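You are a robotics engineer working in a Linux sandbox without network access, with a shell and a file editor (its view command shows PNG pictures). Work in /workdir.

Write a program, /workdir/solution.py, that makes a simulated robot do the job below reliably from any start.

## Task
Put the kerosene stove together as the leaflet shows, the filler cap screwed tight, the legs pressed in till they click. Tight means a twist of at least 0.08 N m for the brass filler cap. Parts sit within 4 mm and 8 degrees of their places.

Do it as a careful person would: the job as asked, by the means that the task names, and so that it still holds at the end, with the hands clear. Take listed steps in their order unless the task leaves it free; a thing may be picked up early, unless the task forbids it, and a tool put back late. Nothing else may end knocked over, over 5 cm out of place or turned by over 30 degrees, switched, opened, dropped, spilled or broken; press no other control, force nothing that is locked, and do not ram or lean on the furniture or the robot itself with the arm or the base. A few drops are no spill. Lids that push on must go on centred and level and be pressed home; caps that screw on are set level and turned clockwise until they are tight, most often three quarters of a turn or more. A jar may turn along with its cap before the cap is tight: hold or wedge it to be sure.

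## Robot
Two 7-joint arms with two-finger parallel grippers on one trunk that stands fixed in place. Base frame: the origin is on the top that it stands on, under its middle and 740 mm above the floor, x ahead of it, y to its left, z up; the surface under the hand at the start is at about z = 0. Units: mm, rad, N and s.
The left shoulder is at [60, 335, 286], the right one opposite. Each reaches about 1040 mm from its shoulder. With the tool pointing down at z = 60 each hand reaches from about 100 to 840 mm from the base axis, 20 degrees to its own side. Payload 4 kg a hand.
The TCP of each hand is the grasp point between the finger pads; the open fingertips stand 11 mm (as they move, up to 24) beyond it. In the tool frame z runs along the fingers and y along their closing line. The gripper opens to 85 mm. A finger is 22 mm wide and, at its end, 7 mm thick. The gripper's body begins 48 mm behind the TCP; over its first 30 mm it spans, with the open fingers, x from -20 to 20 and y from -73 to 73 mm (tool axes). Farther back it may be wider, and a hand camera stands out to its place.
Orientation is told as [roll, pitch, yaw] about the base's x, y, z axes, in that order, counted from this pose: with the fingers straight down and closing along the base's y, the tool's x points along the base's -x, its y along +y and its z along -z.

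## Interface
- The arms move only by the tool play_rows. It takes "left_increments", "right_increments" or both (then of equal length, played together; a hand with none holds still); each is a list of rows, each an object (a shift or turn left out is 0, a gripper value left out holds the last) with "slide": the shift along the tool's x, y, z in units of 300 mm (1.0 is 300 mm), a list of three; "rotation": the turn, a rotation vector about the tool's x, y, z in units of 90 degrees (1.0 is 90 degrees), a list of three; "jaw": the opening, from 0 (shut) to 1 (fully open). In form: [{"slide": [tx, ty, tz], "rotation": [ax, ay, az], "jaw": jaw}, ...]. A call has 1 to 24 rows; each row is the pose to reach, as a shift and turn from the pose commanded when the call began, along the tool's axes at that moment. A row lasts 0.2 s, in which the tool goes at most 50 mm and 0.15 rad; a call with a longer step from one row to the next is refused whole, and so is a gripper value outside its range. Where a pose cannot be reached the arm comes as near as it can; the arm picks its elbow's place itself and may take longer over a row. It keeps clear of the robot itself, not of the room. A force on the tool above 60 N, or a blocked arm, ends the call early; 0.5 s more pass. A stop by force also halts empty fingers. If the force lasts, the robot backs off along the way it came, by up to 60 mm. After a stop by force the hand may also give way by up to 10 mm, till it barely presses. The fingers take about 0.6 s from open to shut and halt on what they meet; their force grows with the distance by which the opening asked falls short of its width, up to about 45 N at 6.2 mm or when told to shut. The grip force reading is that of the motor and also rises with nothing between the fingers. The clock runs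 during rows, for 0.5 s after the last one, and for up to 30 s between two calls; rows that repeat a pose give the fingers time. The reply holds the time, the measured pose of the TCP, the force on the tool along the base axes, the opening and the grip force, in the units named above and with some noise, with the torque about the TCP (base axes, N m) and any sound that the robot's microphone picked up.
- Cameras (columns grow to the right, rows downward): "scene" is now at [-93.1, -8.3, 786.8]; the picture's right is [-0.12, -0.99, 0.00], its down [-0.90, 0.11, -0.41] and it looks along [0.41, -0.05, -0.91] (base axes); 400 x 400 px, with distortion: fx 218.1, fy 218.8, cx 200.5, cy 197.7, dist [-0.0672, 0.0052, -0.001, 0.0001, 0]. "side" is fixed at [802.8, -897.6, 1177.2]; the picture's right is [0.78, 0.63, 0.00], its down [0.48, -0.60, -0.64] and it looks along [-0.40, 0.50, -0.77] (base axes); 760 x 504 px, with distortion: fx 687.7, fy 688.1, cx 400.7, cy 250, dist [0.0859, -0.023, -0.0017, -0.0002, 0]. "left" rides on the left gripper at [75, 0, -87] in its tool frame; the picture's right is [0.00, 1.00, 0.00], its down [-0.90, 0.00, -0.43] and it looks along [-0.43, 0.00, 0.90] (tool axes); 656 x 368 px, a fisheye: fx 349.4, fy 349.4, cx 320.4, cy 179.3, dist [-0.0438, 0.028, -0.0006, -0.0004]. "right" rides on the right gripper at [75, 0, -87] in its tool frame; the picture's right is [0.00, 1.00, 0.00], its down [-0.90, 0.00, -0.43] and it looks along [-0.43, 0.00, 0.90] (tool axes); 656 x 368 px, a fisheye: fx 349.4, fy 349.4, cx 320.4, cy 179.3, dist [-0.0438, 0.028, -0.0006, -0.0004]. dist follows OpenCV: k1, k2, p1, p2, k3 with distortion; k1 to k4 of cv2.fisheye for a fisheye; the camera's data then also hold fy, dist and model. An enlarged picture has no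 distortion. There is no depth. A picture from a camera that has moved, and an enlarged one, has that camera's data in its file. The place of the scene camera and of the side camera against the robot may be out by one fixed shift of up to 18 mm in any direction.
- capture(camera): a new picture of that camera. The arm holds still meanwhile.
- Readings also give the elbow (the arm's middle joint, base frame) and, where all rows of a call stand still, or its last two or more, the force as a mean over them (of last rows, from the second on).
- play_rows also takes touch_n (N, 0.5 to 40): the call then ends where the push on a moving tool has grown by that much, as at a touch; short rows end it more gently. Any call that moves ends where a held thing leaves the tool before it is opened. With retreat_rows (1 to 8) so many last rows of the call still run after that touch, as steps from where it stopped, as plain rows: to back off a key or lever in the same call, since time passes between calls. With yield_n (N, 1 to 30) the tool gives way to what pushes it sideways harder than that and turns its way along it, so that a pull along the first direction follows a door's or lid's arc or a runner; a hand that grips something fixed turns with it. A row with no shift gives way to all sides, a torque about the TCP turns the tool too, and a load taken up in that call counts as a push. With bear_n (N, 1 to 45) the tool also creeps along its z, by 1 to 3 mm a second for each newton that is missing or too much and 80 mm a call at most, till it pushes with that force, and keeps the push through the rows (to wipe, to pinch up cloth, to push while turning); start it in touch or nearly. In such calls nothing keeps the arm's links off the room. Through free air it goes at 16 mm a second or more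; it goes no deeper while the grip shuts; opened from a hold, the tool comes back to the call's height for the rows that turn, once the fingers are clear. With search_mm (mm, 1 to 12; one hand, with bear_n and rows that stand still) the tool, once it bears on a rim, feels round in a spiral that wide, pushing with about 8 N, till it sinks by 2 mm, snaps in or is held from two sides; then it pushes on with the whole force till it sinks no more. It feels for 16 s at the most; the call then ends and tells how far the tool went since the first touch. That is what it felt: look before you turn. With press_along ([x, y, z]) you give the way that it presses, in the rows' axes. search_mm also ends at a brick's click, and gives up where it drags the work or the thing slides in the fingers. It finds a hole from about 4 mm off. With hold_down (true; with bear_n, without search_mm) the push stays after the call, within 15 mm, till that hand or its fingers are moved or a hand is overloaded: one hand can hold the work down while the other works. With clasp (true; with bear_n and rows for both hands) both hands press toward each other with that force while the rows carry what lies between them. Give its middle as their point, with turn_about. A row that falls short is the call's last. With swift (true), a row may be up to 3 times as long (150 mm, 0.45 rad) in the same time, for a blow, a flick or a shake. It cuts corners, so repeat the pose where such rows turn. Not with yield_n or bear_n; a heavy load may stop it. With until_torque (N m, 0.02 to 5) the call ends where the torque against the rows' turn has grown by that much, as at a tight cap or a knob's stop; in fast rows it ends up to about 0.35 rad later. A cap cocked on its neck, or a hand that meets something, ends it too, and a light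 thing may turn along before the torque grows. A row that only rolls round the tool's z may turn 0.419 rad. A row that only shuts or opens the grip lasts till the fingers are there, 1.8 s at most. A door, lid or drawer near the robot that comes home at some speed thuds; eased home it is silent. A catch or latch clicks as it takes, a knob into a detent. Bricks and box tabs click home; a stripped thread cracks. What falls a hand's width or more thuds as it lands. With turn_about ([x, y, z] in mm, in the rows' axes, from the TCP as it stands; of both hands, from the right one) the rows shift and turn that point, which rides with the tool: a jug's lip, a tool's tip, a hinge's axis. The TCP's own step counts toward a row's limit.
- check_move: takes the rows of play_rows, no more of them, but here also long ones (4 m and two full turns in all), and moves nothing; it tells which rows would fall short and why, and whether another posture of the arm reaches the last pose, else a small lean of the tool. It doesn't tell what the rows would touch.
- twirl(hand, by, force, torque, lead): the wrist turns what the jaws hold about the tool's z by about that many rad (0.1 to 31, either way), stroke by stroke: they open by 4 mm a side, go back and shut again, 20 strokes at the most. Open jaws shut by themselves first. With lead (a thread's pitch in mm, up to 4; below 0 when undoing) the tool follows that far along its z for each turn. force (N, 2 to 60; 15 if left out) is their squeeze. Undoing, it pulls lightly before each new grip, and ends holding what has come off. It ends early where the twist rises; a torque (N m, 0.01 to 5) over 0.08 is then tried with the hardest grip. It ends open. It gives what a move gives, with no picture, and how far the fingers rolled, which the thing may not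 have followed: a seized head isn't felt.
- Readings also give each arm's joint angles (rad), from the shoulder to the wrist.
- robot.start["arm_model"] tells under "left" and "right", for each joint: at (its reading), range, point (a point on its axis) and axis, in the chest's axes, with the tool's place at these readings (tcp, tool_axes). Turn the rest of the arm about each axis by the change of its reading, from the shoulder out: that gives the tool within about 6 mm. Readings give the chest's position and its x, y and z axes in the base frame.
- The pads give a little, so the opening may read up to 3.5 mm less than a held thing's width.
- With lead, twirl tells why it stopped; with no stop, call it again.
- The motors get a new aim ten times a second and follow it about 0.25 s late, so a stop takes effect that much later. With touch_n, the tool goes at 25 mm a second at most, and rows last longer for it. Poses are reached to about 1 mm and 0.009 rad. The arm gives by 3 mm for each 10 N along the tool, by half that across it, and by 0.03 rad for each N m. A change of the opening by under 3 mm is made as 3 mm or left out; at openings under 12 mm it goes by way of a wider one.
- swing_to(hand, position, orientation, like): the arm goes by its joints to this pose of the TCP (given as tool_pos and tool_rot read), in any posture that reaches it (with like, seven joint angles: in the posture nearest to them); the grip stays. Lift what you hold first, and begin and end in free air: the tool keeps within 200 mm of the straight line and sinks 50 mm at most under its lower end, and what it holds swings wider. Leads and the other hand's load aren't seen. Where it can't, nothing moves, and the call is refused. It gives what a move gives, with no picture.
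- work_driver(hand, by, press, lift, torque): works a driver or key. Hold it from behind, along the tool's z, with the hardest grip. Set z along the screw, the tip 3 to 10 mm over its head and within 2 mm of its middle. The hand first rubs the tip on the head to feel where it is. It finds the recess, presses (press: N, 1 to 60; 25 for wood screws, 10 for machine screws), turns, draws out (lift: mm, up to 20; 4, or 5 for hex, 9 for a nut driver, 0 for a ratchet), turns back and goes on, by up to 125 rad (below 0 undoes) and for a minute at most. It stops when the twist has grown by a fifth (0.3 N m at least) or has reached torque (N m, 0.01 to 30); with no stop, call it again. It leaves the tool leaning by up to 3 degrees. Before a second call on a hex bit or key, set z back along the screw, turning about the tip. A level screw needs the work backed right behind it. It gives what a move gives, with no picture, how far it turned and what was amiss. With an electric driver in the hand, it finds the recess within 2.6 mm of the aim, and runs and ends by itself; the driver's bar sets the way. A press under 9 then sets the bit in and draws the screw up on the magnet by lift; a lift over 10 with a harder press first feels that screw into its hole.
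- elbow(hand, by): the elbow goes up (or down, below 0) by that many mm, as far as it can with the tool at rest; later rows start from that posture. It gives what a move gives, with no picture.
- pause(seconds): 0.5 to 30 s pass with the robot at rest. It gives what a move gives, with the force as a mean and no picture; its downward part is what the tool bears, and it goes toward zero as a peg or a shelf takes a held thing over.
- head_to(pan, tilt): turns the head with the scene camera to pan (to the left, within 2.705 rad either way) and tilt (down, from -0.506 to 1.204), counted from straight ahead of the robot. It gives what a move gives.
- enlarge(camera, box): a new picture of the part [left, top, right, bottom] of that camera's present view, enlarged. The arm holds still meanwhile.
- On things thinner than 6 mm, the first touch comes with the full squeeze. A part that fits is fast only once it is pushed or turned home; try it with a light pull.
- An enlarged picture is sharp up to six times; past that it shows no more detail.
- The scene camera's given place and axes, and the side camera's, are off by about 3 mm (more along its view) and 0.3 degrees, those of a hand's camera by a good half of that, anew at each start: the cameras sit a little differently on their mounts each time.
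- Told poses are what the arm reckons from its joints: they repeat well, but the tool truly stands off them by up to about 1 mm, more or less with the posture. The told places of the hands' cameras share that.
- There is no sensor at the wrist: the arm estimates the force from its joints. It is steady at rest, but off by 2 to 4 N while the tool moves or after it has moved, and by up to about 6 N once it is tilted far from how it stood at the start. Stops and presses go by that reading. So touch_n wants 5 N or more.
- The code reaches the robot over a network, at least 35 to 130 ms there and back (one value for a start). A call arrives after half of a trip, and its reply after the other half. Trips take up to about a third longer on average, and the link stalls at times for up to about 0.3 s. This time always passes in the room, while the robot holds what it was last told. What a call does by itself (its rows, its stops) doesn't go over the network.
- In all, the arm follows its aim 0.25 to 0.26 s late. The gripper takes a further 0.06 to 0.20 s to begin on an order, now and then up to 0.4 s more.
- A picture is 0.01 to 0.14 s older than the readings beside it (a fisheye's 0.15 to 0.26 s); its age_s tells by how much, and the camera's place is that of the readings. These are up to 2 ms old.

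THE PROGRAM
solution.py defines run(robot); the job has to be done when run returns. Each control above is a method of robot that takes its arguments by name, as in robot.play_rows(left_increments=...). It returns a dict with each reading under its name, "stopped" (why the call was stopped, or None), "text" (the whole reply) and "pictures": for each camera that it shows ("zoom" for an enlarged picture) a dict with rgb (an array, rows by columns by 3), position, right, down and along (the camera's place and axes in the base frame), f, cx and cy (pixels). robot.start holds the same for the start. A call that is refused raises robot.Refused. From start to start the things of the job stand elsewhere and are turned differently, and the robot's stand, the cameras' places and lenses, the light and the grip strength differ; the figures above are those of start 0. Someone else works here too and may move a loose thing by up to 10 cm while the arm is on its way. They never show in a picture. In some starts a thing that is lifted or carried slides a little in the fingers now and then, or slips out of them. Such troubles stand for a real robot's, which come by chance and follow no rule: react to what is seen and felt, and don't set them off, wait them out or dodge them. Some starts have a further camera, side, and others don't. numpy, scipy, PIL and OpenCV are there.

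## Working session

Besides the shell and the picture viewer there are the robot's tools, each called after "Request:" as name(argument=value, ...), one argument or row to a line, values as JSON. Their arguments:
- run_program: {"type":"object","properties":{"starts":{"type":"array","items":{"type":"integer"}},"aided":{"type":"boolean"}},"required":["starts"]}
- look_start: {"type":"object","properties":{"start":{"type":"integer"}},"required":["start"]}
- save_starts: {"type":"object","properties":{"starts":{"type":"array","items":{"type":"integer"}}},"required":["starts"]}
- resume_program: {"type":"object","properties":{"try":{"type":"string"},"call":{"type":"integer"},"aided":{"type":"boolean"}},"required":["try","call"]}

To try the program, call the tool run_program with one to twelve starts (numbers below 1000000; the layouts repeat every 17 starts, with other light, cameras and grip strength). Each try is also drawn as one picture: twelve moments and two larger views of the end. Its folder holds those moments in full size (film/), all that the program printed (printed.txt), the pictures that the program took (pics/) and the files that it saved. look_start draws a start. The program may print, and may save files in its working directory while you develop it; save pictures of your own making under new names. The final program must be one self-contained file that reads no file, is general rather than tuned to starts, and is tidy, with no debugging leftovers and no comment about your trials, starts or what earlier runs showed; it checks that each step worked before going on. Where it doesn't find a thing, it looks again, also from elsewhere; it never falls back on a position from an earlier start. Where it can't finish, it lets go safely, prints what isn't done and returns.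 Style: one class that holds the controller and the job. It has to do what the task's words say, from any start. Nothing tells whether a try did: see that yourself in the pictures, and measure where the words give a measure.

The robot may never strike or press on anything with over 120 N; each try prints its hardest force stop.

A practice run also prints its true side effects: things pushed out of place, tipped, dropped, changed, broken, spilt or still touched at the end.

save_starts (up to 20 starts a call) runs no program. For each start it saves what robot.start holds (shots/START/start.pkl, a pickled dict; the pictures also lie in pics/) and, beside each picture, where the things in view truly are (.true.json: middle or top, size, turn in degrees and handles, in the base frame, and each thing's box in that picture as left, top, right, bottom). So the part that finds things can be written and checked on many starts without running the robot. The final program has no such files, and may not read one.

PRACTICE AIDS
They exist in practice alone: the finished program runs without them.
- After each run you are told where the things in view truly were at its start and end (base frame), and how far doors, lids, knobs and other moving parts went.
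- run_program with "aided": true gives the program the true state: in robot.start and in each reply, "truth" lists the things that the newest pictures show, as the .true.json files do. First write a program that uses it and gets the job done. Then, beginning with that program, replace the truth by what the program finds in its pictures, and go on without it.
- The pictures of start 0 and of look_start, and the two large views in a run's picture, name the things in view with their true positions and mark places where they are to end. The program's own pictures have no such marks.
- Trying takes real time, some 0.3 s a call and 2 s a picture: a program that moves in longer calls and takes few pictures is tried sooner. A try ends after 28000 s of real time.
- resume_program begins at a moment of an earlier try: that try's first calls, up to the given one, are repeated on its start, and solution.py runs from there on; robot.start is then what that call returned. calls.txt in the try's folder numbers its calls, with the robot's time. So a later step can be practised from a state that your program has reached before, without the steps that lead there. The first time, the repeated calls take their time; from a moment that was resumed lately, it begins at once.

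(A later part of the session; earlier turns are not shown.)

```bash
cd /workdir; sed -n 116,195p runs/043_start100/log.txt | cut -c1-165; sed -n 2120,2132p runs/043_start100/log.txt | cut -c1-200
```

```text
CHECKPOINT 66 step 15 rest try 1 clock 1103.3
PLAN rest [ 175. -407.   15.] 1 ('right', 9.3, 5, 122, 'tilts', 30, 30) 2.3s
  #67 1108.1 play_ r [323.1, 82.4, 254.2] [-0.002, -0.245, 1.059] F [0.0, 2.0, -1.5] w 19.1   
  #68 1109.1 play_ r [323.0, 81.7, 282.3] [0.0, -0.245, 1.059] F [-1.7, 0.8, -0.8] w 19.1   
  #69 1111.3 swing r [241.3, -384.2, 282.2] [-0.002, 0.524, 0.332] F [-0.7, 2.3, 1.3] w 19.1  [0.969, 0.202, 1.166, 1.979, 0.086, 1.531, -2.601] 
  #70 1113.1 play_ r [242.6, -383.8, 131.6] [-0.002, 0.525, 0.33] F [-1.5, 0.0, 0.4] w 19.1   
  view 13 right zoom 3.0
  fit rest [13] s=0.62 at [ 177.43 -406.18   -0.02] moved [ 2.43  0.82 -0.02] [ 0.    0.   -0.05]
  #73 1115.7 play_ r [205.2, -396.6, 60.5] [-0.002, 0.525, 0.332] F [-1.0, 1.5, -2.3] w 19.1   
  view 14 right zoom 2.0
  fit rest [13, 14] s=0.64 at [ 177.29 -406.31    1.17] moved [-0.14 -0.14  1.19] [0.   0.   0.05]
  #76 1119.1 play_ r [192.6, -400.4, 38.9] [-0.002, 0.524, 0.331] F [-1.9, 2.5, -0.2] w 19.1 {'touch_n': 9}  
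  #77 1120.5 play_ r [192.6, -400.3, 38.9] [0.0, 0.524, 0.331] F [-2.0, 2.6, -0.3] w 9.2   
  #78 1122.8 play_ r [192.5, -400.6, 84.0] [0.0, 0.524, 0.331] F [-1.2, 1.3, -0.8] w 9.2 {'touch_n': 20}  
  #79 1125.5 play_ r [192.8, -399.7, 263.8] [0.0, 0.524, 0.331] F [-2.1, 1.3, 0.1] w 9.2   
  #80 1129.6 swing r [328.4, -255.9, 254.6] [-0.016, 0.443, 1.719] F [-1.9, 1.3, -1.3] w 9.2  [0.717, 0.127, 0.026, 2.011, 0.401, 1.255, -2.285] 
  #81 1132.2 swing r [251.6, 28.6, 264.4] [0.001, 0.527, -3.128] F [-1.8, 0.7, -1.3] w 9.2  [1.435, 0.218, -0.038, 1.902, 0.623, 1.051, -1.784] 
  #82 1133.6 play_ r [251.8, 26.6, 243.0] [0.001, 0.527, -3.128] F [-2.3, -0.2, 0.1] w 9.2 {'touch_n': 14}  
  #83 1134.7 pause r [251.8, 26.6, 243.5] [0.0, 0.527, -3.129] F [-2.2, -0.2, 0.1] w 9.2   
  view 15 right zoom 1.9
  fit rest [15] s=0.44 at [268.22  27.84 204.51] moved [-0.12  1.02 -1.31] [ 0.23 -0.03 -0.  ]
  fit rest [15] s=0.43 at [264.14  27.78 203.96] moved [-1.61  1.   -0.35] [ 0.33  0.58 -0.  ]
  fit rest [15] s=0.54 at [270.98  27.94 203.82] moved [ 0.05  1.09 -3.51] [-0.25  0.46  0.  ]
  fit ring [15] s=0.58 at [292.36  29.01 176.61] moved [-0.97  0.66  0.61] [-0.16 -0.37 -0.29]
INJECT 0 4.5
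  #85 1138.4 play_ r [207.5, 28.1, 243.0] [0.0, 0.536, -3.136] F [0.1, 0.7, 0.3] w 9.2 {'touch_n': 14}  
  #86 1139.3 play_ r [208.3, 26.9, 233.7] [0.0, 0.536, -3.138] F [-1.0, 0.5, -0.3] w 9.2 {'touch_n': 14}  
  #87 1140.1 play_ r [208.5, 27.8, 234.0] [0.0, 0.536, -3.138] F [-1.0, 0.1, -0.5] w 9.2 {'touch_n': 14}  
  #88 1140.8 play_ r [208.5, 27.7, 233.9] [0.0, 0.536, -3.138] F [-1.0, 0.2, -0.6] w 9.2 {'touch_n': 14}  
  #89 1141.6 play_ r [207.5, 27.8, 233.7] [0.0, 0.536, -3.138] F [-0.3, 0.4, -0.6] w 9.2 {'touch_n': 14}  
  #90 1143.9 play_ r [206.6, 27.7, 228.0] [0.002, 0.536, -3.136] F [-1.2, -0.7, 4.0] w 9.2 {'touch_n': 7}  
  #91 1145.0 pause r [206.7, 27.7, 228.0] [0.0, 0.536, -3.136] F [-1.1, -0.4, 3.7] w 9.2   
  view 16 right zoom 1.4
  fit ring [16] s=0.59 at [292.58  29.35 178.24] moved [0.27 0.32 2.24] [-0.24 -3.13 -0.2 ]
  fit ring [16] s=0.59 at [292.58  29.35 178.24] moved [ 0.35  0.32 -0.16] [-0.24  0.29 -0.21]
  fit ring [16] s=0.59 at [292.58  29.34 178.24] moved [ 0.56  0.31 -2.55] [-0.24  3.71 -0.2 ]
  fit ring [16] s=0.31 at [292.44  29.01 182.47] moved [ 0.93 -0.01 -1.48] [ 0.07  2.54 -0.53]
TIPS True [([292.0, 29.0, 186.0], 3)]
  #94 1147.8 play_ r [207.4, 26.9, 244.8] [0.0, 0.536, -3.138] F [-2.3, 0.7, -1.3] w 9.2   
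  #95 1149.2 swing r [248.7, 27.5, 246.3] [-0.011, 0.529, 3.141] F [-1.0, 1.6, -0.6] w 9.2  [1.436, 0.239, -0.049, 1.946, 0.653, 1.004, -1.854] 
  #96 1150.2 pause r [248.2, 27.6, 246.2] [-0.009, 0.529, -3.142] F [-1.1, 1.8, -0.5] w 8.7   
  view 17 right zoom 1.9
  fit rest [17] s=0.62 at [266.83  28.93 205.98] moved [ 2.01  0.97 -2.57] [0.   1.39 0.01]
  fit rest [17] s=0.43 at [263.61  28.9  206.33] moved [ 1.38  0.93 -0.71] [0.18 0.51 0.  ]
  fit rest [17] s=0.55 at [267.83  28.95 208.38] moved [ 0.42  0.98 -1.68] [ 0.24 -0.12 -0.  ]
  fit rest [17] s=0.59 at [267.09  28.98 205.84] moved [-0.39 -0.11 -0.73] [0.4  0.41 0.  ]
  fit ring [17] s=0.57 at [292.45  29.34 176.39] moved [0.15 0.31 0.39] [-0.43 -0.09 -0.13]
INJECT 2 0
  #98 1153.8 play_ r [212.5, 26.3, 244.9] [0.011, 0.551, -3.131] F [-1.6, 0.9, -0.2] w 8.7 {'touch_n': 14}  
  #99 1154.8 play_ r [212.8, 26.1, 234.5] [0.011, 0.551, -3.131] F [-0.7, 0.4, 0.1] w 8.7 {'touch_n': 14}  
  #100 1155.5 play_ r [212.8, 27.2, 233.9] [0.011, 0.551, -3.131] F [-1.5, -0.4, -0.6] w 8.7 {'touch_n': 14}  
  #101 1156.3 play_ r [212.7, 27.0, 234.4] [0.011, 0.551, -3.133] F [-1.8, -0.1, -0.3] w 8.7 {'touch_n': 14}  
  #102 1158.6 play_ r [212.3, 26.5, 229.0] [0.011, 0.553, -3.131] F [-1.8, -0.9, 4.5] w 8.7 {'touch_n': 7}  
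  #103 1159.6 pause r [212.3, 26.5, 229.0] [0.011, 0.553, -3.131] F [-1.8, -0.8, 4.5] w 8.7   
  view 18 right zoom 1.4
  fit ring [18] s=0.59 at [292.69  29.22 177.18] moved [ 0.25 -0.18  1.18] [ 0.09 -1.78  0.1 ]
  fit ring [18] s=0.59 at [292.69  29.21 177.19] moved [ 0.32 -0.19 -1.21] [0.   1.64 0.11]
  fit ring [18] s=0.60 at [292.67  29.22 177.19] moved [ 0.52 -0.17 -3.6 ] [-0.13  4.9   0.1 ]
  fit ring [18] s=0.27 at [292.86  29.31 183.71] moved [ 1.22 -0.07 -0.24] [-0.24  1.79 -0.03]
TIPS False [([292.0, 29.0, 185.0], 1)]
  #106 1163.5 play_ r [211.7, 27.7, 228.7] [0.009, 0.556, -3.133] F [0.7, 1.5, 6.3] w 9.2 {'touch_n': 7}  stopped in row 7 (right hand): the force on the tool change
  #107 1165.9 play_ r [209.0, 27.6, 223.3] [0.007, 0.551, -3.133] F [-6.3, 0.4, 11.0] w 9.2 {'touch_n': 10}  
  #108 1168.2 play_ r [208.4, 28.5, 224.5] [0.009, 0.551, -3.133] F [-2.0, 1.2, -0.9] w 19.1   
  #109 1169.3 play_ r [212.4, 26.3, 246.0] [0.007, 0.551, -3.135] F [-1.9, 1.2, -1.2] w 19.1   
RELEASED rest [218.01  28.34 183.46] [   0.25   -0.52 -179.68]
  view 19 right zoom 1.3
  fit ring [19] s=0.61 at [292.67  29.55 175.91] moved [ 0.23  0.15 -0.09] [ 0.14 -0.25  0.82]
  view 20 right zoom 2.1
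  fit None [20] s=0.33 at [292.87  29.1  107.54] moved [ 0.43 -0.3   1.54] [0.   0.   0.45]
  fit rest [20] s=0.39 at [234.53  28.55 181.85] moved [ 2.29 -0.62 -0.15] [-0.39 -0.41 -0.  ]
  #113 1174.5 play_ r [212.2, 26.5, 276.2] [0.007, 0.551, -3.135] F [-1.7, 0.5, 0.2] w 19.1   
  #114 1177.4 swing r [390.7, -189.2, 322.4] [-0.066, 0.293, 1.885] F [-1.1, 1.4, 0.2] w 19.1  [0.7, 0.133, 0.051, 1.712, 0.3, 1.342, -1.97] 
  #115 1180.6 swing r [388.3, -423.8, 391.2] [0.0, -0.005, 0.789] F [-1.3, 1.2, -0.2] w 19.1  [-0.248, 0.063, 0.042, 1.525, -0.007, 1.552, -2.063] 
  #116 1183.6 swing l [399.6, 222.7, 362.6] [0.112, -0.14, 1.302] F [-1.4, -1.4, 1.2] w 53.1  [0.442, 0.195, 0.044, 1.477, 0.113, 1.6, 1.429] 
  #117 1186.6 swing l [209.9, -9.7, 336.6] [0.002, -0.352, 1.049] F [0.6, -2.8, 0.6] w 53.1  [1.34, 0.325, -0.01, 1.429, 0.239, 1.649, 0.73] 
  view 21 left zoom 3.1
  fit None [21] s=0.37 at [292.93  28.59 106.78] moved [ 0.49 -0.81  0.78] [0.   0.   0.71]
  fit rest [21] s=0.09 at [231.04  26.75 180.68] moved [-1.2  -2.42 -1.32] [ 0.65 -0.27 -0.  ]
TRUTH [('iron pot rest', [264.0, 14.0, 170.0], 9.0, 90)] mine [232.24  29.17 197.  ]
SAY the rest does not sit in its place
  #1806 6672.8 swing r [721.3, 70.2, 208.4] [-0.002, 0.347, -2.097] F [0.0, 1.8, -1.0] w 21.2  [0.468, 1.065, 0.005, 0.475, -0.199, 1.312, 0.602] 
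  view 443 right zoom 1.8
ANYWHERE rest [440, 441, 442, 443] merit 0.25 [756.84 185.23   9.14] axis [ 0.02 -0.01 -1.  ] 12.5s
PLAN rest [285.5  -79.1   65.34] 1 None 0.8s
PLAN rest [285.5  -79.1   65.34] 48 ('right', 20.0, 14, 122, 'tilts', 44, 0) 0.9s
  #1809 6689.9 play_ r [720.1, 71.6, 208.1] [-0.002, 0.347, -2.097] F [-0.9, 2.3, -0.7] w 17.9   
  #1810 6691.1 play_ r [719.9, 71.3, 238.1] [-0.002, 0.347, -2.097] F [-0.7, -0.2, -2.3] w 17.9   
  #1811 6695.3 swing r [380.4, -95.4, 376.2] [-0.002, -0.002, -3.136] F [-2.0, 0.5, -0.6] w 17.9  [0.654, 0.197, 0.035, 1.414, -0.009, 1.531, -0.614] 
  #1812 6698.1 swing r [295.6, -72.0, 238.7] [0.155, -0.764, 2.051] F [-2.9, 0.6, -1.4] w 17.9  [0.248, 0.386, 0.014, 1.944, -0.71, 1.307, -0.894] 
  #1813 6699.7 play_ r [296.6, -66.7, 207.4] [0.119, -0.801, 2.089] F [-0.9, 3.2, 4.0] w 18.4   stops so far: 1, the hardest at 63 N | stopped in row 3 (right hand): the force on the tool passed its l
SAY the right hand was stopped: stopped in row 3 (right hand): the force on the tool passed its limit at 63 N (the readings are from after the stop); the commanded pose is now the measured one
  #1814 6701.2 play_ r [296.5, -66.2, 207.9] [0.115, -0.805, 2.095] F [-0.1, 2.7, 1.0] w 23.7   stops so far: 1, the hardest at 63 N
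  #1815 6704.2 play_ r [296.6, -67.4, 267.2] [0.12, -0.796, 2.091] F [-1.6, 0.5, -2.5] w 23.7 {'touch_n': 15}  stops so far: 1, the hardest at 63 N
```

```bash
cd /workdir/dev; ls; wc -l src/*.py; md5sum ../solution.py final_038.py
```

```text
a1.py
ba.py
base.py
bench.pkl
bench.py
bench_make.py
brief.sh
build.sh
chk.py
dv.py
e1.py
e2.py
e3.py
e4.py
e5.py
e6.py
e7.py
e8.py
ed.py
ex.sh
final_035.py
final_038.py
k0.py
m1.py
m2.py
m3.py
m4.py
meas.py
mont.py
ms.py
off.py
pl.py
s100.py
s100b.py
s100c.py
say.sh
src
src_016
src_024
src_025
src_028
src_031
src_034
src_036
src_038
state.sh
stove.py
t1.py
t2.py
t_a.py
t_b.py
t_dbg.py
t_miss.py
t_next.py
t_state.py
t_survey.py
t_tip.py
unused.py
w.py
x1.py
x10.py
x11.py
x12.py
x13.py
x14.py
x15.py
x16.py
x2.py
x3.py
x4.py
x5.py
x6.py
x7.py
x8.py
x9.py
y1.py
zs.py
   427 src/a_geometry.py
   169 src/b_vision.py
   309 src/b_vision2.py
    77 src/c_arm.py
   100 src/d_grips.py
   533 src/e_class.py
   603 src/f_parts.py
  2218 total
ef65ff027d1586de2108d99351ff91f2  ../solution.py
ef65ff027d1586de2108d99351ff91f2  final_038.py
```

```bash
cd /workdir/dev; cat src/f_parts.py
```

```text
    # ------------------------------------------------------------ choosing a grip

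    def hold(self, hand, part, poses, grip, near, costs=0.0, taking=False):
        """The handiest way to hold a part by a grip at one of the poses, in reach and touching nothing."""
        shut = hand_model(round(grip.width)).skin
        costs = np.repeat(np.broadcast_to(costs, len(poses)), len(spins(part.model)))
        poses = (np.array(poses)[:, None] @ spins(part.model)).reshape(-1, 4, 4)
        tools = poses @ grip.tool
        tilts = np.arccos(np.clip(-tools[:, 2, 2], -1, 1))
        level = np.minimum(carried(poses, part.model.skin)[..., 2].min(1), 0)
        lowest = (shut @ tools[:, 2, :3].T).min(0) + tools[:, 2, 3]
        fair = (tilts < 95 * DEG) & (np.abs(tools[:, 2, 1]) < 0.75) & (lowest > level + 0.3)
        costs, choices, best = costs + 4 * tilts + 4 * np.abs(tools[:, 2, 1]), [], None
        for number in [k for k in np.argsort(costs) if fair[k]][:48]:
            joints, cost = self.posture(hand, tools[number], near)
            if joints is not None:
                choices.append(Record(cost=cost + costs[number], tool=tools[number], pose=poses[number], joints=joints))
        for choice in sorted(choices, key=lambda choice: choice.cost):
            if best and best.cost <= choice.cost:
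                break
            if self.vet(hand, part, grip, choice, taking) and (not best or choice.cost < best.cost) \
                    and self.can_get(hand, near, shifted(choice.tool, (110 if taking else 70) * choice.way)):
                best = choice
        return best

    def vet(self, hand, part, grip, hold, taking):
        """Whether the hand can get to a hold and away.  Notes the ways in and out, and adds to its cost."""
        others, tool, itself = self.standing(part), hold.tool, Record(model=part.model, pose=hold.pose)
        fingers = carried(tool, hand_model(round(grip.width + grip.spare)).skin)
        balls, radii = arm_balls(forward(self.arms[hand], hold.joints)[0])
        pillar = self.pillars[OTHER[hand]]
        from_robot = min(gap(fingers, [MAST, self.pillars[hand][0]], reach=35),
                         gap(fingers + [[0 * Z], [150 * Z]], pillar, 3.0),
                         gap(balls[:, 6:], [MAST, *pillar], radii[6:] + 6))
        if from_robot < 12 or (gaps(balls[0, 6:], others, 70) - radii[6:]).min() < 11 \
                or gap(carried(tool, hand_model(round(grip.width)).skin), others, reach=1) < 0.3:
            return False
        hold.cost += (35 - from_robot) / 10 + self.dislike(hand, tool)

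        def room_along(way, *left_behind):
            if self.posture(hand, shifted(tool, 110 * way), hold.joints)[0] is None:
                return 0.0
            swept = fingers + np.array([0, 12, 30, 60])[:, None, None] * way
            return min(gap(swept, others, reach=12), 4 * gap(swept, left_behind, reach=3) + 1)

        back, up = -tool[:3, 2], unit(Z - tool[:3, 1] * tool[2, 1]) if taking else Z
        free = above = room_along(up, itself)
        hold.way, hold.lift = up, Z
        if taking and back @ up < 0.99:
            behind, above = room_along(back, itself), room_along(up)
            if behind > min(free, 3):
                hold.way, free = back, behind
            if part.strayed and (above < 1 or gap(surface(part) + 20 * Z, others) < -2):
                hold.lift, above = back, behind
                hold.cost += 3 * (gap(surface(part) + 20 * back, others) < -2)
        foot = carried(hold.pose, sole(part.model)) + 12 * Z
        hold.cost += (12 - free) / 4 + 4 * hidden(foot, self.eye(hand, tool)[:3, 3], others).mean()
        return min(free, above) > 1

    def plan(self, part, grips, targets, costs):
        """The hand, the grip and the holds with which to take a part and to put it at one of the targets."""
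        poses = [part.pose]
        if part.kind in REVERSIBLE and part.pose[2, 2] < 0.7:
            poses.append(upended(part))

        def least(grip, ends, more=0.0):
            tools = np.array(ends)[:, None] @ spins(part.model) @ grip.tool
            return (4 * np.arccos(np.clip(-tools[..., 2, 2], -1, 1)).min(1) + more).min()

        best, enough = None, np.inf
        for bound, _, grip in sorted((grip.cost + least(grip, poses) + least(grip, targets, costs), number, grip)
                                     for number, grip in enumerate(grips)):
            if bound > enough:
                break
            for hand in HANDS:
                take = self.hold(hand, part, poses, grip, self.joints(hand), taking=True)
                if not take:
                    continue
                drawn_back = self.posture(hand, shifted(take.tool, 110 * take.way), take.joints)[0]
                put = self.hold(hand, part, targets, grip, drawn_back, costs)
                if put and (not best or grip.cost + take.cost + put.cost < best.cost):
                    best = Record(cost=grip.cost + take.cost + put.cost, hand=hand, grip=grip, take=take, put=put)
                    enough = min(enough, bound + 4.5, best.cost - 1)
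        return best

    def free_spots(self, part):
        """A few clear places on the table, near a part, at which both hands are at ease."""
        spots = grid(self.table, 25)
        obstacles = [MAST, *self.standing(part), *(pillar[0] for pillar in self.pillars.values())]
        taken = np.vstack([surface(thing)[::4, :2] for thing in obstacles])
        room = np.minimum(cKDTree(taken).query(spots[:, :2])[0], -outside(self.table, spots) - 50) - part.model.size / 2
        shoulders = [arm.points[1] for arm in self.arms.values()]
        stretch = sum(np.abs(np.linalg.norm((spots - shoulder)[:, :2], axis=1) - 430) for shoulder in shoulders)
        away = np.linalg.norm((spots - middle(part))[:, :2], axis=1)
        merit = 4 * np.minimum(room, 75) - 0.3 * stretch - 0.2 * np.abs(away - 120) - np.maximum(250 - spots[:, 0], 0)
        for _ in range(4):
            spot = spots[merit.argmax()]
            merit[np.linalg.norm(spots - spot, axis=1) < 110] = -np.inf
            yield spot

    def lays(self, part):
        """For a few clear places, the poses in which a part can rest there, and a cost for those not upright."""
        stances = [frame(rotation=turn(Z, yaw)) @ shifted(stance, -carried(stance, part.model.centre) * (1, 1, 0))
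                   for stance in STANCES[part.kind]
                   for yaw in np.arange(0, 360, 45 if part.model.fold or abs(stance[2, 2]) < 0.99 else 360) * DEG]
        for spot in self.free_spots(part):
            yield shifted(np.array(stances), spot), 8.0 * np.arccos([stance[2, 2] for stance in stances])

    def plan_aside(self, part, grips):
        """A plan for laying a part down at a clear place."""
        return next(filter(None, (self.plan(part, grips, *lay) for lay in self.lays(part))), None)

    def plan_fitting(self, part, step, seat):
        """A plan for putting a part into a seat or, if that is deep, far enough for it to drop home."""
        targets = [seat, shifted(seat, (step.depth - 14) * Z)] if step.depth > 30 else [seat]
        return self.plan(part, usual_grips(part), targets, 6.0 * np.arange(len(targets)))

    def is_handy(self, part):
        """Whether a part can be taken from above by one of its usual grips."""
        return any(self.hold(hand, part, [part.pose], grip, self.joints(hand), taking=True)
                   for grip in GRIPS[part.kind] if grip.cost == 0 and grip.tool[2, 2] < -0.85 for hand in HANDS)

    def hemmed_in(self, step, seat):
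        """The loose parts that would no longer be handy once a step is done."""
        near = [part for part in self.things if part.kind in STANDING_UP and part.kind != step.kind and not part.fitted
                and part.relaid < 2 and np.linalg.norm((middle(part) - seat[:3, 3])[:2]) < 280]
        self.things.append(new_thing(step.kind, seat))
        near = [part for part in near if not self.is_handy(part)]
        self.things.pop()
        return [part for part in near if self.is_handy(part)]

    def choose(self, step, seat):
        """The part to move next for a step, a plan for it, and whether that only lays it down handier.

        So are laid down parts that the step would hem in, and those that cannot go straight to
        their seat, or only awkwardly: with the hand nearly level, or a pot rest held lengthwise.
        """
        for part in self.hemmed_in(step, seat):
            if plan := self.plan_aside(part, usual_grips(part)):
                return part, plan, True
        loose = sorted((thing for thing in self.of_kind(step.kind) if not thing.fitted),
                       key=lambda part: np.linalg.norm(middle(part) - seat[:3, 3]))
        for parts in ([part for part in loose if part.strayed], [part for part in loose if not part.strayed]):
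            fallbacks = []
            for part in parts:
                if plan := self.plan_fitting(part, step, seat):
                    awkward = plan.put.tool[2, 2] > -0.64 or (part.kind == "rest" and plan.grip.width > 10)
                    if not awkward or part.relaid > 1 or part.kind not in STANDING_UP:
                        return part, plan, False
                    fallbacks.append((part, plan, False))
            for part in parts:
                if part.relaid < 3 and (plan := self.plan_aside(part, usual_grips(part))):
                    return part, plan, True
            if fallbacks:
                return fallbacks[0]
            for part in parts:
                if part.relaid < 3 and (plan := self.plan_aside(part, makeshift_grips(part, self.standing(part)))):
                    return part, plan, True
        return self.doubt(min(loose, key=lambda part: part.doubts), "cannot be reached")

    # ------------------------------------------------------------ taking and putting

    def sight(self, hand, thing, shift, earlier=()):
        """Look at a thing that stands within so many mm of where it is known, and note its place."""
        views = [*earlier, self.view(hand, self.around(thing, shift + 4))]
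        seen = Record(model=thing.model, pose=thing.pose)
        freedom = np.vstack([on_table(thing, shift, shift * DEG), freedom_of([(1.2 if earlier else 0.3) * Z])])
        fit(views, seen, self.standing(thing), freedom)
        if refine(views[-1:], Record(**vars(seen)), self.standing(thing), freedom) < 0.3:
            self.doubt(thing)
        thing.pose = seen.pose
        return views

    def straddle(self, hand, part, grip, way=Z):
        """Bring the open fingers round a part, coming against a way."""
        tips = carried(part.pose @ grip.tool, (0, 0, finger_reach(grip.width)))
        clear = min(((surface(part) - tips) @ way).max(), 45) + 8
        self.set_jaw(hand, grip.width + grip.spare)
        self.travel(hand, shifted(part.pose @ grip.tool, way * min(clear + max(62, 115 - crown(part)[2]), 110)))
        self.way_out[hand] = way
        views = self.sight(hand, part, 10)
        self.reach(hand, shifted(part.pose @ grip.tool, way * clear), 1.5)
        self.sight(hand, part, 2.5, views)
        self.reach(hand, shifted(part.pose @ grip.tool, way * clear), 0.7)
        left = (self.tool(hand) - part.pose @ grip.tool)[:3, 3] @ way
        if self.push(hand, -left * way, 4.0, 9) > 2.5:
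            raise RuntimeError(f"the fingers ran into something at the {part.kind}")

    def grasp(self, hand, part, grip):
        self.set_jaw(hand, 0)
        if abs(self.opening(hand) - grip.width + 0.5) > 3.5:
            raise RuntimeError(f"the fingers did not shut on the {part.kind}")

    def pick(self, hand, part, grip, hold):
        """Take a part by a grip and lift it."""
        part.pose = hold.pose
        self.straddle(hand, part, grip, hold.way)
        self.grasp(hand, part, grip)
        part.origin, part.grip, part.in_hand = part.pose, grip, inverse(self.tool(hand)) @ part.pose
        part.in_hand[1, 3] = inverse(grip.tool)[1, 3]
        self.held[hand], part.as_taken, width = part, part.in_hand, self.opening(hand)
        if self.push(hand, hold.lift * (80 - 35 * hold.lift[2]), 10.0, 20) > 10 or abs(self.opening(hand) - width) > 3:
            raise RuntimeError(f"the {part.kind} did not come up with the hand")
        self.way_out[hand] = Z

    def ahead(self, hand, tool):
        """The level direction in which a hand's camera looks past the fingers."""
        level = unit(np.cross(tool[:3, 1], Z))
        return level * np.sign(level @ (tool - self.eye(hand, tool))[:3, 3])

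    def outlook(self, hand, entry):
        """A pose of the held part near the one at which it enters its seat, from which the seat can be seen."""
        part, choices = self.held[hand], []
        mouth, tool = carried(entry, sole(part.model)), entry @ inverse(part.in_hand)
        gripper = hand_model(round(self.opening(hand)))
        for aside in (0, 10, 20, 35, -35, -60):
            for height in (15, 25, 40):
                shift = aside * self.ahead(hand, tool) + height * Z
                load = [Record(model=part.model, pose=shifted(entry, shift)),
                        Record(model=gripper, pose=shifted(tool, shift))]
                if aside == 0 or min(gap(surface(thing), self.standing()) for thing in load) > 6:
                    covered = hidden(mouth, self.eye(hand, load[1].pose)[:3, 3], load).mean()
                    choices.append((covered + np.linalg.norm(shift) / 150, len(choices), load[0].pose))
        return min(choices)[2]

    def see_in_hand(self, hand, view):
        """Whether a view shows the held part, which may have slid or swung in the fingers.  Notes its place."""
        part, tool = self.held[hand], self.tool(hand)
        x, y, z = tool[:3, :3].T
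        tips, taken = carried(tool, (0, 0, finger_reach(part.grip.width) - 7)), tool @ part.as_taken

        def sight(pose, slide, swing, rock, cost):
            seen = Record(model=part.model, pose=pose, favoured=y @ pose[:3, :3])
            shifts, arm = freedom_of([1.4 * x, 1.8 * y, 1.4 * z, slide * Z]), middle(seen) - tips
            turns = [np.append(np.cross(axis, arm), axis) for axis in (swing * y, rock * np.cross(y, Z))]
            support = fit([view], seen, self.standing(), np.vstack([shifts, *turns]))
            return Record(pose=seen.pose, merit=support - cost - 0.1 * (gap(surface(seen), self.standing()) < -2))

        sights = [sight(shifted(taken, aside * x), 1.6, 0.015, 0.012, 0.07 * (aside != 0)) for aside in (0, -3, 3)]
        if part.in_hand is not part.as_taken:
            sights.append(sight(part.pose, 1.6, 0.015, 0.012, 0.03))
        if all(seen.merit < 0.45 for seen in sights):
            farthest = min(carried(taken, part.model.skin)[:, 2].max() - tips[2] + 7, 45)
            sights += [sight(twisted(shifted(taken, -slid * Z), np.append(0 * y, swung * y), tips),
                             4.5, 0.14, 0.03 + slid / 400, 0.12 + 0.2 * abs(swung))
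                       for slid in np.arange(3, farthest + 4, 8) for swung in (0.0, -0.25, 0.25, -0.5, 0.5)]
< truncated lines 248-305 >
...          continue
            self.hover(hand, shifted(entry, Z * max(8, part.pose[2, 3] - entry[2, 3])))
            self.hover(hand, shifted(entry, 3 * Z), 0.5)
            if self.sink(hand, shifted(entry, -first * Z), (7, 8)) > first / 2 and not on_ring:
                self.feel(hand)
            entered = part.pose[2, 3] < entry[2, 3] - first / 2 and not (on_ring and self.tips(hand, *bases, entry))
            if entered and self.sink(hand, shifted(entry, -depth * Z), (7, 10)) < max(4, depth - 11):
                return
            self.line(hand, shifted(self.tool(hand), Z * max(entry[2, 3] + 16 - part.pose[2, 3], 10)), 10.0)
        part.doubts += 1
        raise RuntimeError(f"the {part.kind} does not go in")

    def tips(self, hand, ring, entry):
        """Whether the ring has tipped, as it does with no force to be felt under a pot rest that misses its pocket."""
        view, outward = self.view(hand, self.around(ring, 0)), unit((entry[:3, 3] - middle(ring)) * (1, 1, 0))
        hinge, axis = ring.pose[:3, 3] + 40 * outward, np.cross(Z, outward)
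        sights = [Record(model=ring.model, pose=twisted(ring.pose, np.append(0 * Z, angle * axis), hinge))
                  for angle in (0.0, 0.06, 0.12, 0.2)]
        freedom = freedom_of([2 * X, 2 * Y, 2 * Z], [0.035 * axis, 0.015 * outward, 0.015 * Z])
        best = max(sights, key=lambda seen: fit([view], seen, [*self.standing(ring), self.held[hand]], freedom))
        return angle_between(best.pose[:3, 2], entry[:3, 2]) > 2.5 * DEG

    def sink(self, hand, pose, touches):
        """Push the held part down to a pose, anew after each light touch.  Gives how many mm are left."""
        part = self.held[hand]
        for touch in touches:
            left = part.pose[2, 3] - pose[2, 3]
            if left > 2:
                self.push(hand, -Z * (left + 1.5), 1.0 if left < 13 else 2.5, touch)
        return part.pose[2, 3] - pose[2, 3]

    def bear(self, hand, force, **options):
        """Press straight down with a force."""
        down = (-Z @ self.tool(hand)[:3, :3]).tolist()
        self.act("play_rows", **{hand + "_increments": [{}] * 10}, bear_n=force, press_along=down, **options)

    def feel(self, hand):
        """Search for the seat with the held part, which bears on its rim."""
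        self.bear(hand, 9, search_mm=3.5)
        self.bear(hand, 2)

    def release(self, hand):
        """Open the fingers and lift them clear of the part that they held."""
        part, self.held[hand] = self.held[hand], None
        self.set_jaw(hand, part.grip.width + part.grip.spare)
        tips = carried(self.tool(hand), (0, 0, finger_reach(part.grip.width)))
        self.line(hand, shifted(self.tool(hand), Z * (crown(part)[2] + 15 - tips[2])), 10.0)

    def set_down(self, hand, pose):
        """Put the held part down at a pose."""
        part = self.held[hand]
        if np.linalg.norm((part.pose - pose)[:2, 3]) > 5:
            self.travel(hand, shifted(pose, 60 * Z) @ inverse(part.in_hand))
            seen = self.see_in_hand(hand, self.view(hand, self.around(part, 15)))
            if seen and not is_at(part, shifted(pose, 60 * Z), 4.0):
                pose = self.as_held(hand, [pose])
                self.travel(hand, shifted(pose, 60 * Z) @ inverse(part.in_hand))
            self.hover(hand, shifted(pose, 50 * Z), 0.7)
        if self.sink(hand, pose, (7, 8)) > 5:
            self.feel(hand)
            if self.sink(hand, pose, (7,)) > 5:
                raise RuntimeError(f"the {part.kind} does not go down where it should")
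        self.release(hand)
        part.pose = pose

    def lay_aside(self, hand, pose):
        """Put the held part down at a pose on the bare table."""
        part = self.held[hand]
        self.set_down(hand, pose)
        part.strayed, part.block, part.relaid = False, None, part.relaid + 1

    def let_go(self, hand):
        """Lower the held part till something bears it, and leave it there."""
        part = self.held[hand]
        for _ in range(6):
            if self.push(hand, -72 * Z, 3.0, 7) > 3:
                break
        self.release(hand)
        self.lose(part)

    def put_back(self, hand):
        """Empty a hand: where the part came from if that is near or a hole, else at a clear place, else right there."""
        part = self.held[hand]
        if part.block or np.linalg.norm((part.pose - part.origin)[:3, 3]) < 12:
            self.attempt(self.set_down, hand, part.origin)
        for lay in self.lays(part):
            if self.held[hand] and self.attempt(lambda: self.lay_aside(hand, self.as_held(hand, *lay))) and part.doubts:
                self.lose(part)
        if self.held[hand]:
            self.let_go(hand)

    def recover(self):
        """Put back what the hands hold, and take them clear of what they were at."""
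        for hand in HANDS:
            if self.held[hand]:
                self.attempt(self.put_back, hand)
            if self.tool(hand)[2, 3] < 300:
                self.attempt(self.set_jaw, hand, self.opening(hand) + 5)
                self.attempt(self.push, hand, 60 * self.way_out[hand], 10.0, 15)
            self.way_out[hand] = Z

    # ------------------------------------------------------------ the steps

    def bases(self, step):
        return [thing for thing in self.of_kind(step.base) if thing.fitted]

    def seat(self, step):
        bases = self.bases(step)
        return (bases[0] if len(bases) == 1 else self.tank).pose @ step.place

    def sits(self, view, part, seat):
        """Whether a view shows a part on a seat.  If so, its place is noted."""
        stove = self.stove(part)
        register(view, stove, [*self.standing(part, *stove), Record(model=part.model, pose=seat)])
        seen = Record(model=part.model, pose=seat)
        support = fit([view], seen, self.standing(part), freedom_of([2 * X, 2 * Y, 2 * Z], [0.03 * X, 0.03 * Y]))
        like_its_hole = part.kind == "wick" and angle_between(view.pose[:3, 3] - crown(seen), Z) < 15 * DEG
        if support < 0.4 or like_its_hole or not is_at(seen, seat):
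            return False
        part.pose = shifted(seat, (middle(seen) - carried(seat, part.model.centre)) * (1, 1, 0))
        return True

    def level(self, hand, ring):
        """Tap the ring down over a leg where it has tipped up and stuck.  Gives the hand that is then above it."""
        legs = self.of_kind("leg")
        for _ in range(3):
            seen = Record(model=ring.model, pose=ring.pose)
            fit([self.view(hand, self.around(ring, 10))], seen, self.standing(ring),
                freedom_of([3 * X, 3 * Y, 3 * Z], [0.05 * X, 0.05 * Y, 0.01 * Z]))
            heights = carried(seen.pose @ inverse(ring.pose), [crown(leg) for leg in legs])[:, 2]
            if np.ptp(heights) < 3.2:
                break
            leg = legs[heights.argmax()]
            inside_the_rim = shifted(leg.pose, 3 * unit((middle(ring) - middle(leg)) * (1, 1, 0)))
            hand, pose = self.handiest(leg, inside_the_rim, TAPPING_GRIP)
            self.take_turn(hand, pose)
            self.set_jaw(hand, TAPPING_GRIP.width + TAPPING_GRIP.spare)
            self.travel(hand, shifted(pose @ TAPPING_GRIP.tool, 45 * Z))
            self.reach(hand, shifted(pose @ TAPPING_GRIP.tool, 15 * Z), 0.7)
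            self.push(hand, -20 * Z, 1.5, 10)
            self.line(hand, shifted(self.tool(hand), 70 * Z))
        return hand

    def confirm(self, hand, part, seat):
        """See that a part sits on a seat: with the hand that put it there, or else from another side."""
        part.pose = seat
        if part.kind in ("ring", "rest"):
            hand = self.level(hand, *self.of_kind("ring"))
        points, outward = self.around(part, 30), np.arctan2(*(middle(part) - middle(self.tank))[1::-1])
        sides = [polar(0.6, outward + angle, 1) for angle in (-1, 1)]
        if not (self.sits(self.view(hand, points), part, seat)
                or self.sits(self.look_from(sides, crown(part), 130, points), part, seat)):
            self.lose(part)
            raise RuntimeError(f"the {part.kind} does not sit in its place")

    def install(self, step):
        """Put a part on the seat of a step.  Gives the part, or None if it was only laid down handier."""
        seat = self.seat(step)
        for part in self.of_kind(step.kind):
            if part.strayed and is_at(part, seat, 3.5):
                part.pose = seat
                return part
        part, plan, aside = self.choose(step, seat)
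        self.take_turn(plan.hand, plan.take.tool, plan.put.tool)
        self.pick(plan.hand, part, plan.grip, plan.take)
        if aside:
            self.lay_aside(plan.hand, plan.put.pose)
            return None
        self.insert(plan.hand, self.bases(step), plan.put.pose, step.depth - (plan.put.pose - seat)[2, 3])
        self.release(plan.hand)
        self.confirm(plan.hand, part, self.seat(step))
        return part

    def take_hold(self, part, grip, hand, pose):
        """Shut the fingers of a hand on a part that is on the stove."""
        part.pose = pose
        self.take_turn(hand, pose @ grip.tool)
        self.straddle(hand, part, grip)
        self.grasp(hand, part, grip)

    def handiest(self, leg, pose, grip):
        """The hand, and the turn of a leg's pose on the stove, with which a grip on it is had best."""
        holds = [(self.hold(hand, leg, [pose], grip, self.joints(hand)), hand) for hand in HANDS]
        holds = [(hold.cost, hand, hold.pose) for hold, hand in holds if hold]
        if not holds:
            raise RuntimeError("the leg cannot be reached")
        return min(holds)[1:]

    def press(self, leg):
        """Press a leg home, with the fingertips bearing on the shoulder under its pin."""
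        hand, pose = self.handiest(leg, leg.pose, PRESSING_GRIP)
        self.take_hold(leg, PRESSING_GRIP, hand, pose)
        for force in (20, 32, 45):
            if not self.snapped:
                self.bear(hand, force)
        if not self.snapped:
            self.line(hand, shifted(self.tool(hand), -10 * Z), 0.5)
        self.bear(hand, 2)
        self.set_jaw(hand, PRESSING_GRIP.width + PRESSING_GRIP.spare)
        self.line(hand, shifted(self.tool(hand), 30 * Z), 10.0)
        if not self.snapped:
            raise RuntimeError("the leg has not clicked")

    def wrench(self, cap):
        """The hand and the pose of the cap from which half a turn can be made, starting clear of the tray."""
        choices = []
        for hand, arm in self.arms.items():
            for yaw in np.array([0, 180, -30, 150, 30, 210]) * DEG:
                pose = frame(cap.pose[:3, 3], self.tank.pose[:3, :3] @ turn(Z, yaw))
                joints, cost = self.posture(hand, pose @ TURNING_GRIP.tool, self.joints(hand))
                if joints is not None and joints[6] * (arm.axes[6] @ arm.tool[:, 2]) < -0.75:
                    choices.append((cost + 3 * abs(np.sin(yaw)), hand, yaw, pose))
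        if not choices:
            raise RuntimeError("the cap cannot be reached")
        return min(choices)[1::2]

    def tighten(self, cap, seat):
        """Screw the cap down by half turns, till the wrist feels it tight."""
        grip = TURNING_GRIP
        hand, pose = self.wrench(cap)
        self.take_hold(cap, grip, hand, pose)
        start = self.tool(hand)
        for stroke in range(8):
            if stroke >= 4:
                self.act("twirl", hand=hand, by=0.5, force=40, torque=0.1, lead=3.0)
                if "torque" in (self.now["stopped"] or ""):
                    break
                self.grasp(hand, cap, grip)
            self.roll(hand, np.pi + 0.08, 0.3, 3.0)
            self.set_jaw(hand, grip.width + grip.spare)
            height = self.tool(hand)[2, 3]
            self.line(hand, shifted(self.tool(hand), 32 * Z))
            self.roll(hand, -np.pi, 0.4)
            self.reach(hand, shifted(start, Z * (height + 32 - start[2, 3])), 0.7)
            self.push(hand, Z * (max(height, start[2, 3] - 6) - self.tool(hand)[2, 3]), 4.0, 9)
            self.grasp(hand, cap, grip)
        else:
            raise RuntimeError("the cap does not get tight")
        self.line(hand, shifted(self.tool(hand), 70 * Z), 15.0)
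        cap.pose = shifted(seat, -6 * Z)
        self.shift_stove(self.view(hand, self.around(self.tank, 0)), [self.tank], 6)
        self.confirm(hand, cap, self.tank.pose @ frame(NECK - 12 * Z))

    def work(self, step):
        """Do what is left of a step."""
        for sought in list(self.lost):
            if {step.kind, step.base, "tank"} & {member.kind for member in sought.members}:
                self.retrieve(sought)
        for hand in sorted(set(HANDS) - self.calibrated):
            self.calibrate(hand)
        if not step.part:
            step.part = self.install(step)
            if not step.part:
                return
            step.part.fitted, step.part.strayed, step.part.doubts, step.part.block = True, False, 0, None
        if step.kind == "cap":
            self.tighten(step.part, self.seat(step))
        if step.kind == "leg" and not self.snapped:
            self.press(step.part)
        step.done, self.snapped = True, False

    def inspect(self):
        """Look at the finished stove from two sides for parts that have been pushed off their seats."""
        open_to_view = [step for step in self.steps if step.kind in ("spreader", "wide tube", "ring", "rest")]
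        points = np.vstack([self.around(step.part, 10) for step in open_to_view])
        target = np.append(middle(self.tank)[:2], points[:, 2].max())
        for angle in (0.5, 0.5 + np.pi, 2.0):
            view = self.look_from([polar(0.5, angle, 1)], target, 170, points)
            open_to_view = [step for step in open_to_view if not self.sits(view, step.part, step.part.pose)]
            if not open_to_view:
                return
        for step in open_to_view[::-1]:
            self.lose(step.part)

    def assemble(self):
        """Do the steps in their order, each again where it went wrong."""
        while left := [step for step in self.steps if not step.done]:
            step = left[0]
            step.tries += 1
            if step.tries > 12:
                raise RuntimeError(f"giving up on the {step.kind}")
            if not self.attempt(self.work, step):
                self.recover()
            elif all(step.done for step in self.steps):
                self.attempt(self.inspect)

    def run(self):
        """Do the job, take the hands clear, and tell what is left."""
        if self.attempt(self.survey):
            self.attempt(self.assemble)
        self.recover()
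        for hand in HANDS:
            self.attempt(self.take_turn, hand)
        left = [step.kind for step in self.steps if not step.done]
        print("Not done: " + ", ".join(left) if left else "The stove is together.")


def run(robot):
    StoveBuilder(robot).run()
```

```bash
cd /workdir/dev; sed -n 240,325p src/f_parts.py
```

```text
        sights = [sight(shifted(taken, aside * x), 1.6, 0.015, 0.012, 0.07 * (aside != 0)) for aside in (0, -3, 3)]
        if part.in_hand is not part.as_taken:
            sights.append(sight(part.pose, 1.6, 0.015, 0.012, 0.03))
        if all(seen.merit < 0.45 for seen in sights):
            farthest = min(carried(taken, part.model.skin)[:, 2].max() - tips[2] + 7, 45)
            sights += [sight(twisted(shifted(taken, -slid * Z), np.append(0 * y, swung * y), tips),
                             4.5, 0.14, 0.03 + slid / 400, 0.12 + 0.2 * abs(swung))
                       for slid in np.arange(3, farthest + 4, 8) for swung in (0.0, -0.25, 0.25, -0.5, 0.5)]
        best = max(sights, key=lambda seen: seen.merit)
        if best.merit > SURE:
            part.pose, part.in_hand = best.pose, inverse(tool) @ best.pose
        return best.merit > SURE

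    def shift_stove(self, view, bases, shift, *others):
        """Fit some parts of the stove to a view, and note the whole as moved on the table.  Gives their own move."""
        tilts = [0.04 * X, 0.04 * Y] if bases[0].kind == "ring" else []
        for size in (1, 3):
            seen = group(bases)
            freedom = freedom_of([size * shift * X, size * shift * Y, 1.5 * Z], [size * shift * 0.004 * Z, *tilts])
            if fit([view], seen, [*self.standing(*bases), *others], freedom) > 0.3:
                change, pivot = seen.pose @ inverse(bases[0].pose), middle(seen)
                twist = np.append(carried(change, pivot) - pivot, Rotation.from_matrix(change[:3, :3]).as_rotvec())
                for thing in self.stove():
                    thing.pose = twisted(thing.pose, twist * (1, 1, 0, 0, 0, 1), pivot)
                return change
        return self.doubt(bases[0])

    def aim(self, hand, bases, entry):
        """Look at the held part and at the things that take it.  Gives their move since they were last seen."""
        part = self.held[hand]
        mouth = carried(entry, sole(part.model))
        view = self.view(hand, np.vstack([self.around(part, 15), *(mouth + 35 * way for way in (X, -X, Y, -Y))]))
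        if not self.see_in_hand(hand, view):
            raise RuntimeError(f"the {part.kind} does not sit in the hand as it did")
        return self.shift_stove(view, bases, 4, part)

    def hover(self, hand, pose, tolerance=2.0):
        """Move the held part straight to a pose."""
        part = self.held[hand]
        self.reach(hand, pose @ inverse(part.in_hand), tolerance, part.in_hand[:3, 3])

    def as_held(self, hand, targets, costs=0.0):
        """The target, and its turn, at which the held part can best be put as it now sits in the fingers."""
        part = self.held[hand]
        grip = Record(tool=inverse(part.in_hand), width=part.grip.width, spare=part.grip.spare)
        hold = self.hold(hand, part, targets, grip, self.joints(hand), costs)
        if not hold:
            raise RuntimeError(f"the {part.kind} cannot be put there as it is held")
        return hold.pose

    def insert(self, hand, bases, seat, depth):
        """Lower the held part into a seat that it enters so many mm higher.

        After a miss it aims anew, a little farther or nearer, which is what the camera judges worst.
        """
        part, place = self.held[hand], inverse(self.tank.pose) @ shifted(seat, depth * Z)
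        on_ring = bases[0].kind == "ring"
        first = 3.5 if on_ring else min(depth, 8)
        for farther in (0.0, 0.0, 1.0, -1.0, 0.0, 2.0, -2.0, 3.0, -3.0, 1.5, -1.5):
            entry = self.tank.pose @ place
            self.travel(hand, self.outlook(hand, entry) @ inverse(part.in_hand))
            expected = part.pose
            entry = shifted(self.aim(hand, bases, entry) @ entry, farther * self.ahead(hand, self.tool(hand)))
            if not is_at(part, expected, 4.0):
                place = inverse(self.tank.pose) @ shifted(self.as_held(hand, [shifted(entry, -depth * Z)]), depth * Z)
                continue
            self.hover(hand, shifted(entry, Z * max(8, part.pose[2, 3] - entry[2, 3])))
            self.hover(hand, shifted(entry, 3 * Z), 0.5)
            if self.sink(hand, shifted(entry, -first * Z), (7, 8)) > first / 2 and not on_ring:
                self.feel(hand)
            entered = part.pose[2, 3] < entry[2, 3] - first / 2 and not (on_ring and self.tips(hand, *bases, entry))
            if entered and self.sink(hand, shifted(entry, -depth * Z), (7, 10)) < max(4, depth - 11):
                return
            self.line(hand, shifted(self.tool(hand), Z * max(entry[2, 3] + 16 - part.pose[2, 3], 10)), 10.0)
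        part.doubts += 1
        raise RuntimeError(f"the {part.kind} does not go in")

    def tips(self, hand, ring, entry):
        """Whether the ring has tipped, as it does with no force to be felt under a pot rest that misses its pocket."""
        view, outward = self.view(hand, self.around(ring, 0)), unit((entry[:3, 3] - middle(ring)) * (1, 1, 0))
        hinge, axis = ring.pose[:3, 3] + 40 * outward, np.cross(Z, outward)
        sights = [Record(model=ring.model, pose=twisted(ring.pose, np.append(0 * Z, angle * axis), hinge))
                  for angle in (0.0, 0.06, 0.12, 0.2)]
        freedom = freedom_of([2 * X, 2 * Y, 2 * Z], [0.035 * axis, 0.015 * outward, 0.015 * Z])
        best = max(sights, key=lambda seen: fit([view], seen, [*self.standing(ring), self.held[hand]], freedom))
        return angle_between(best.pose[:3, 2], entry[:3, 2]) > 2.5 * DEG
```

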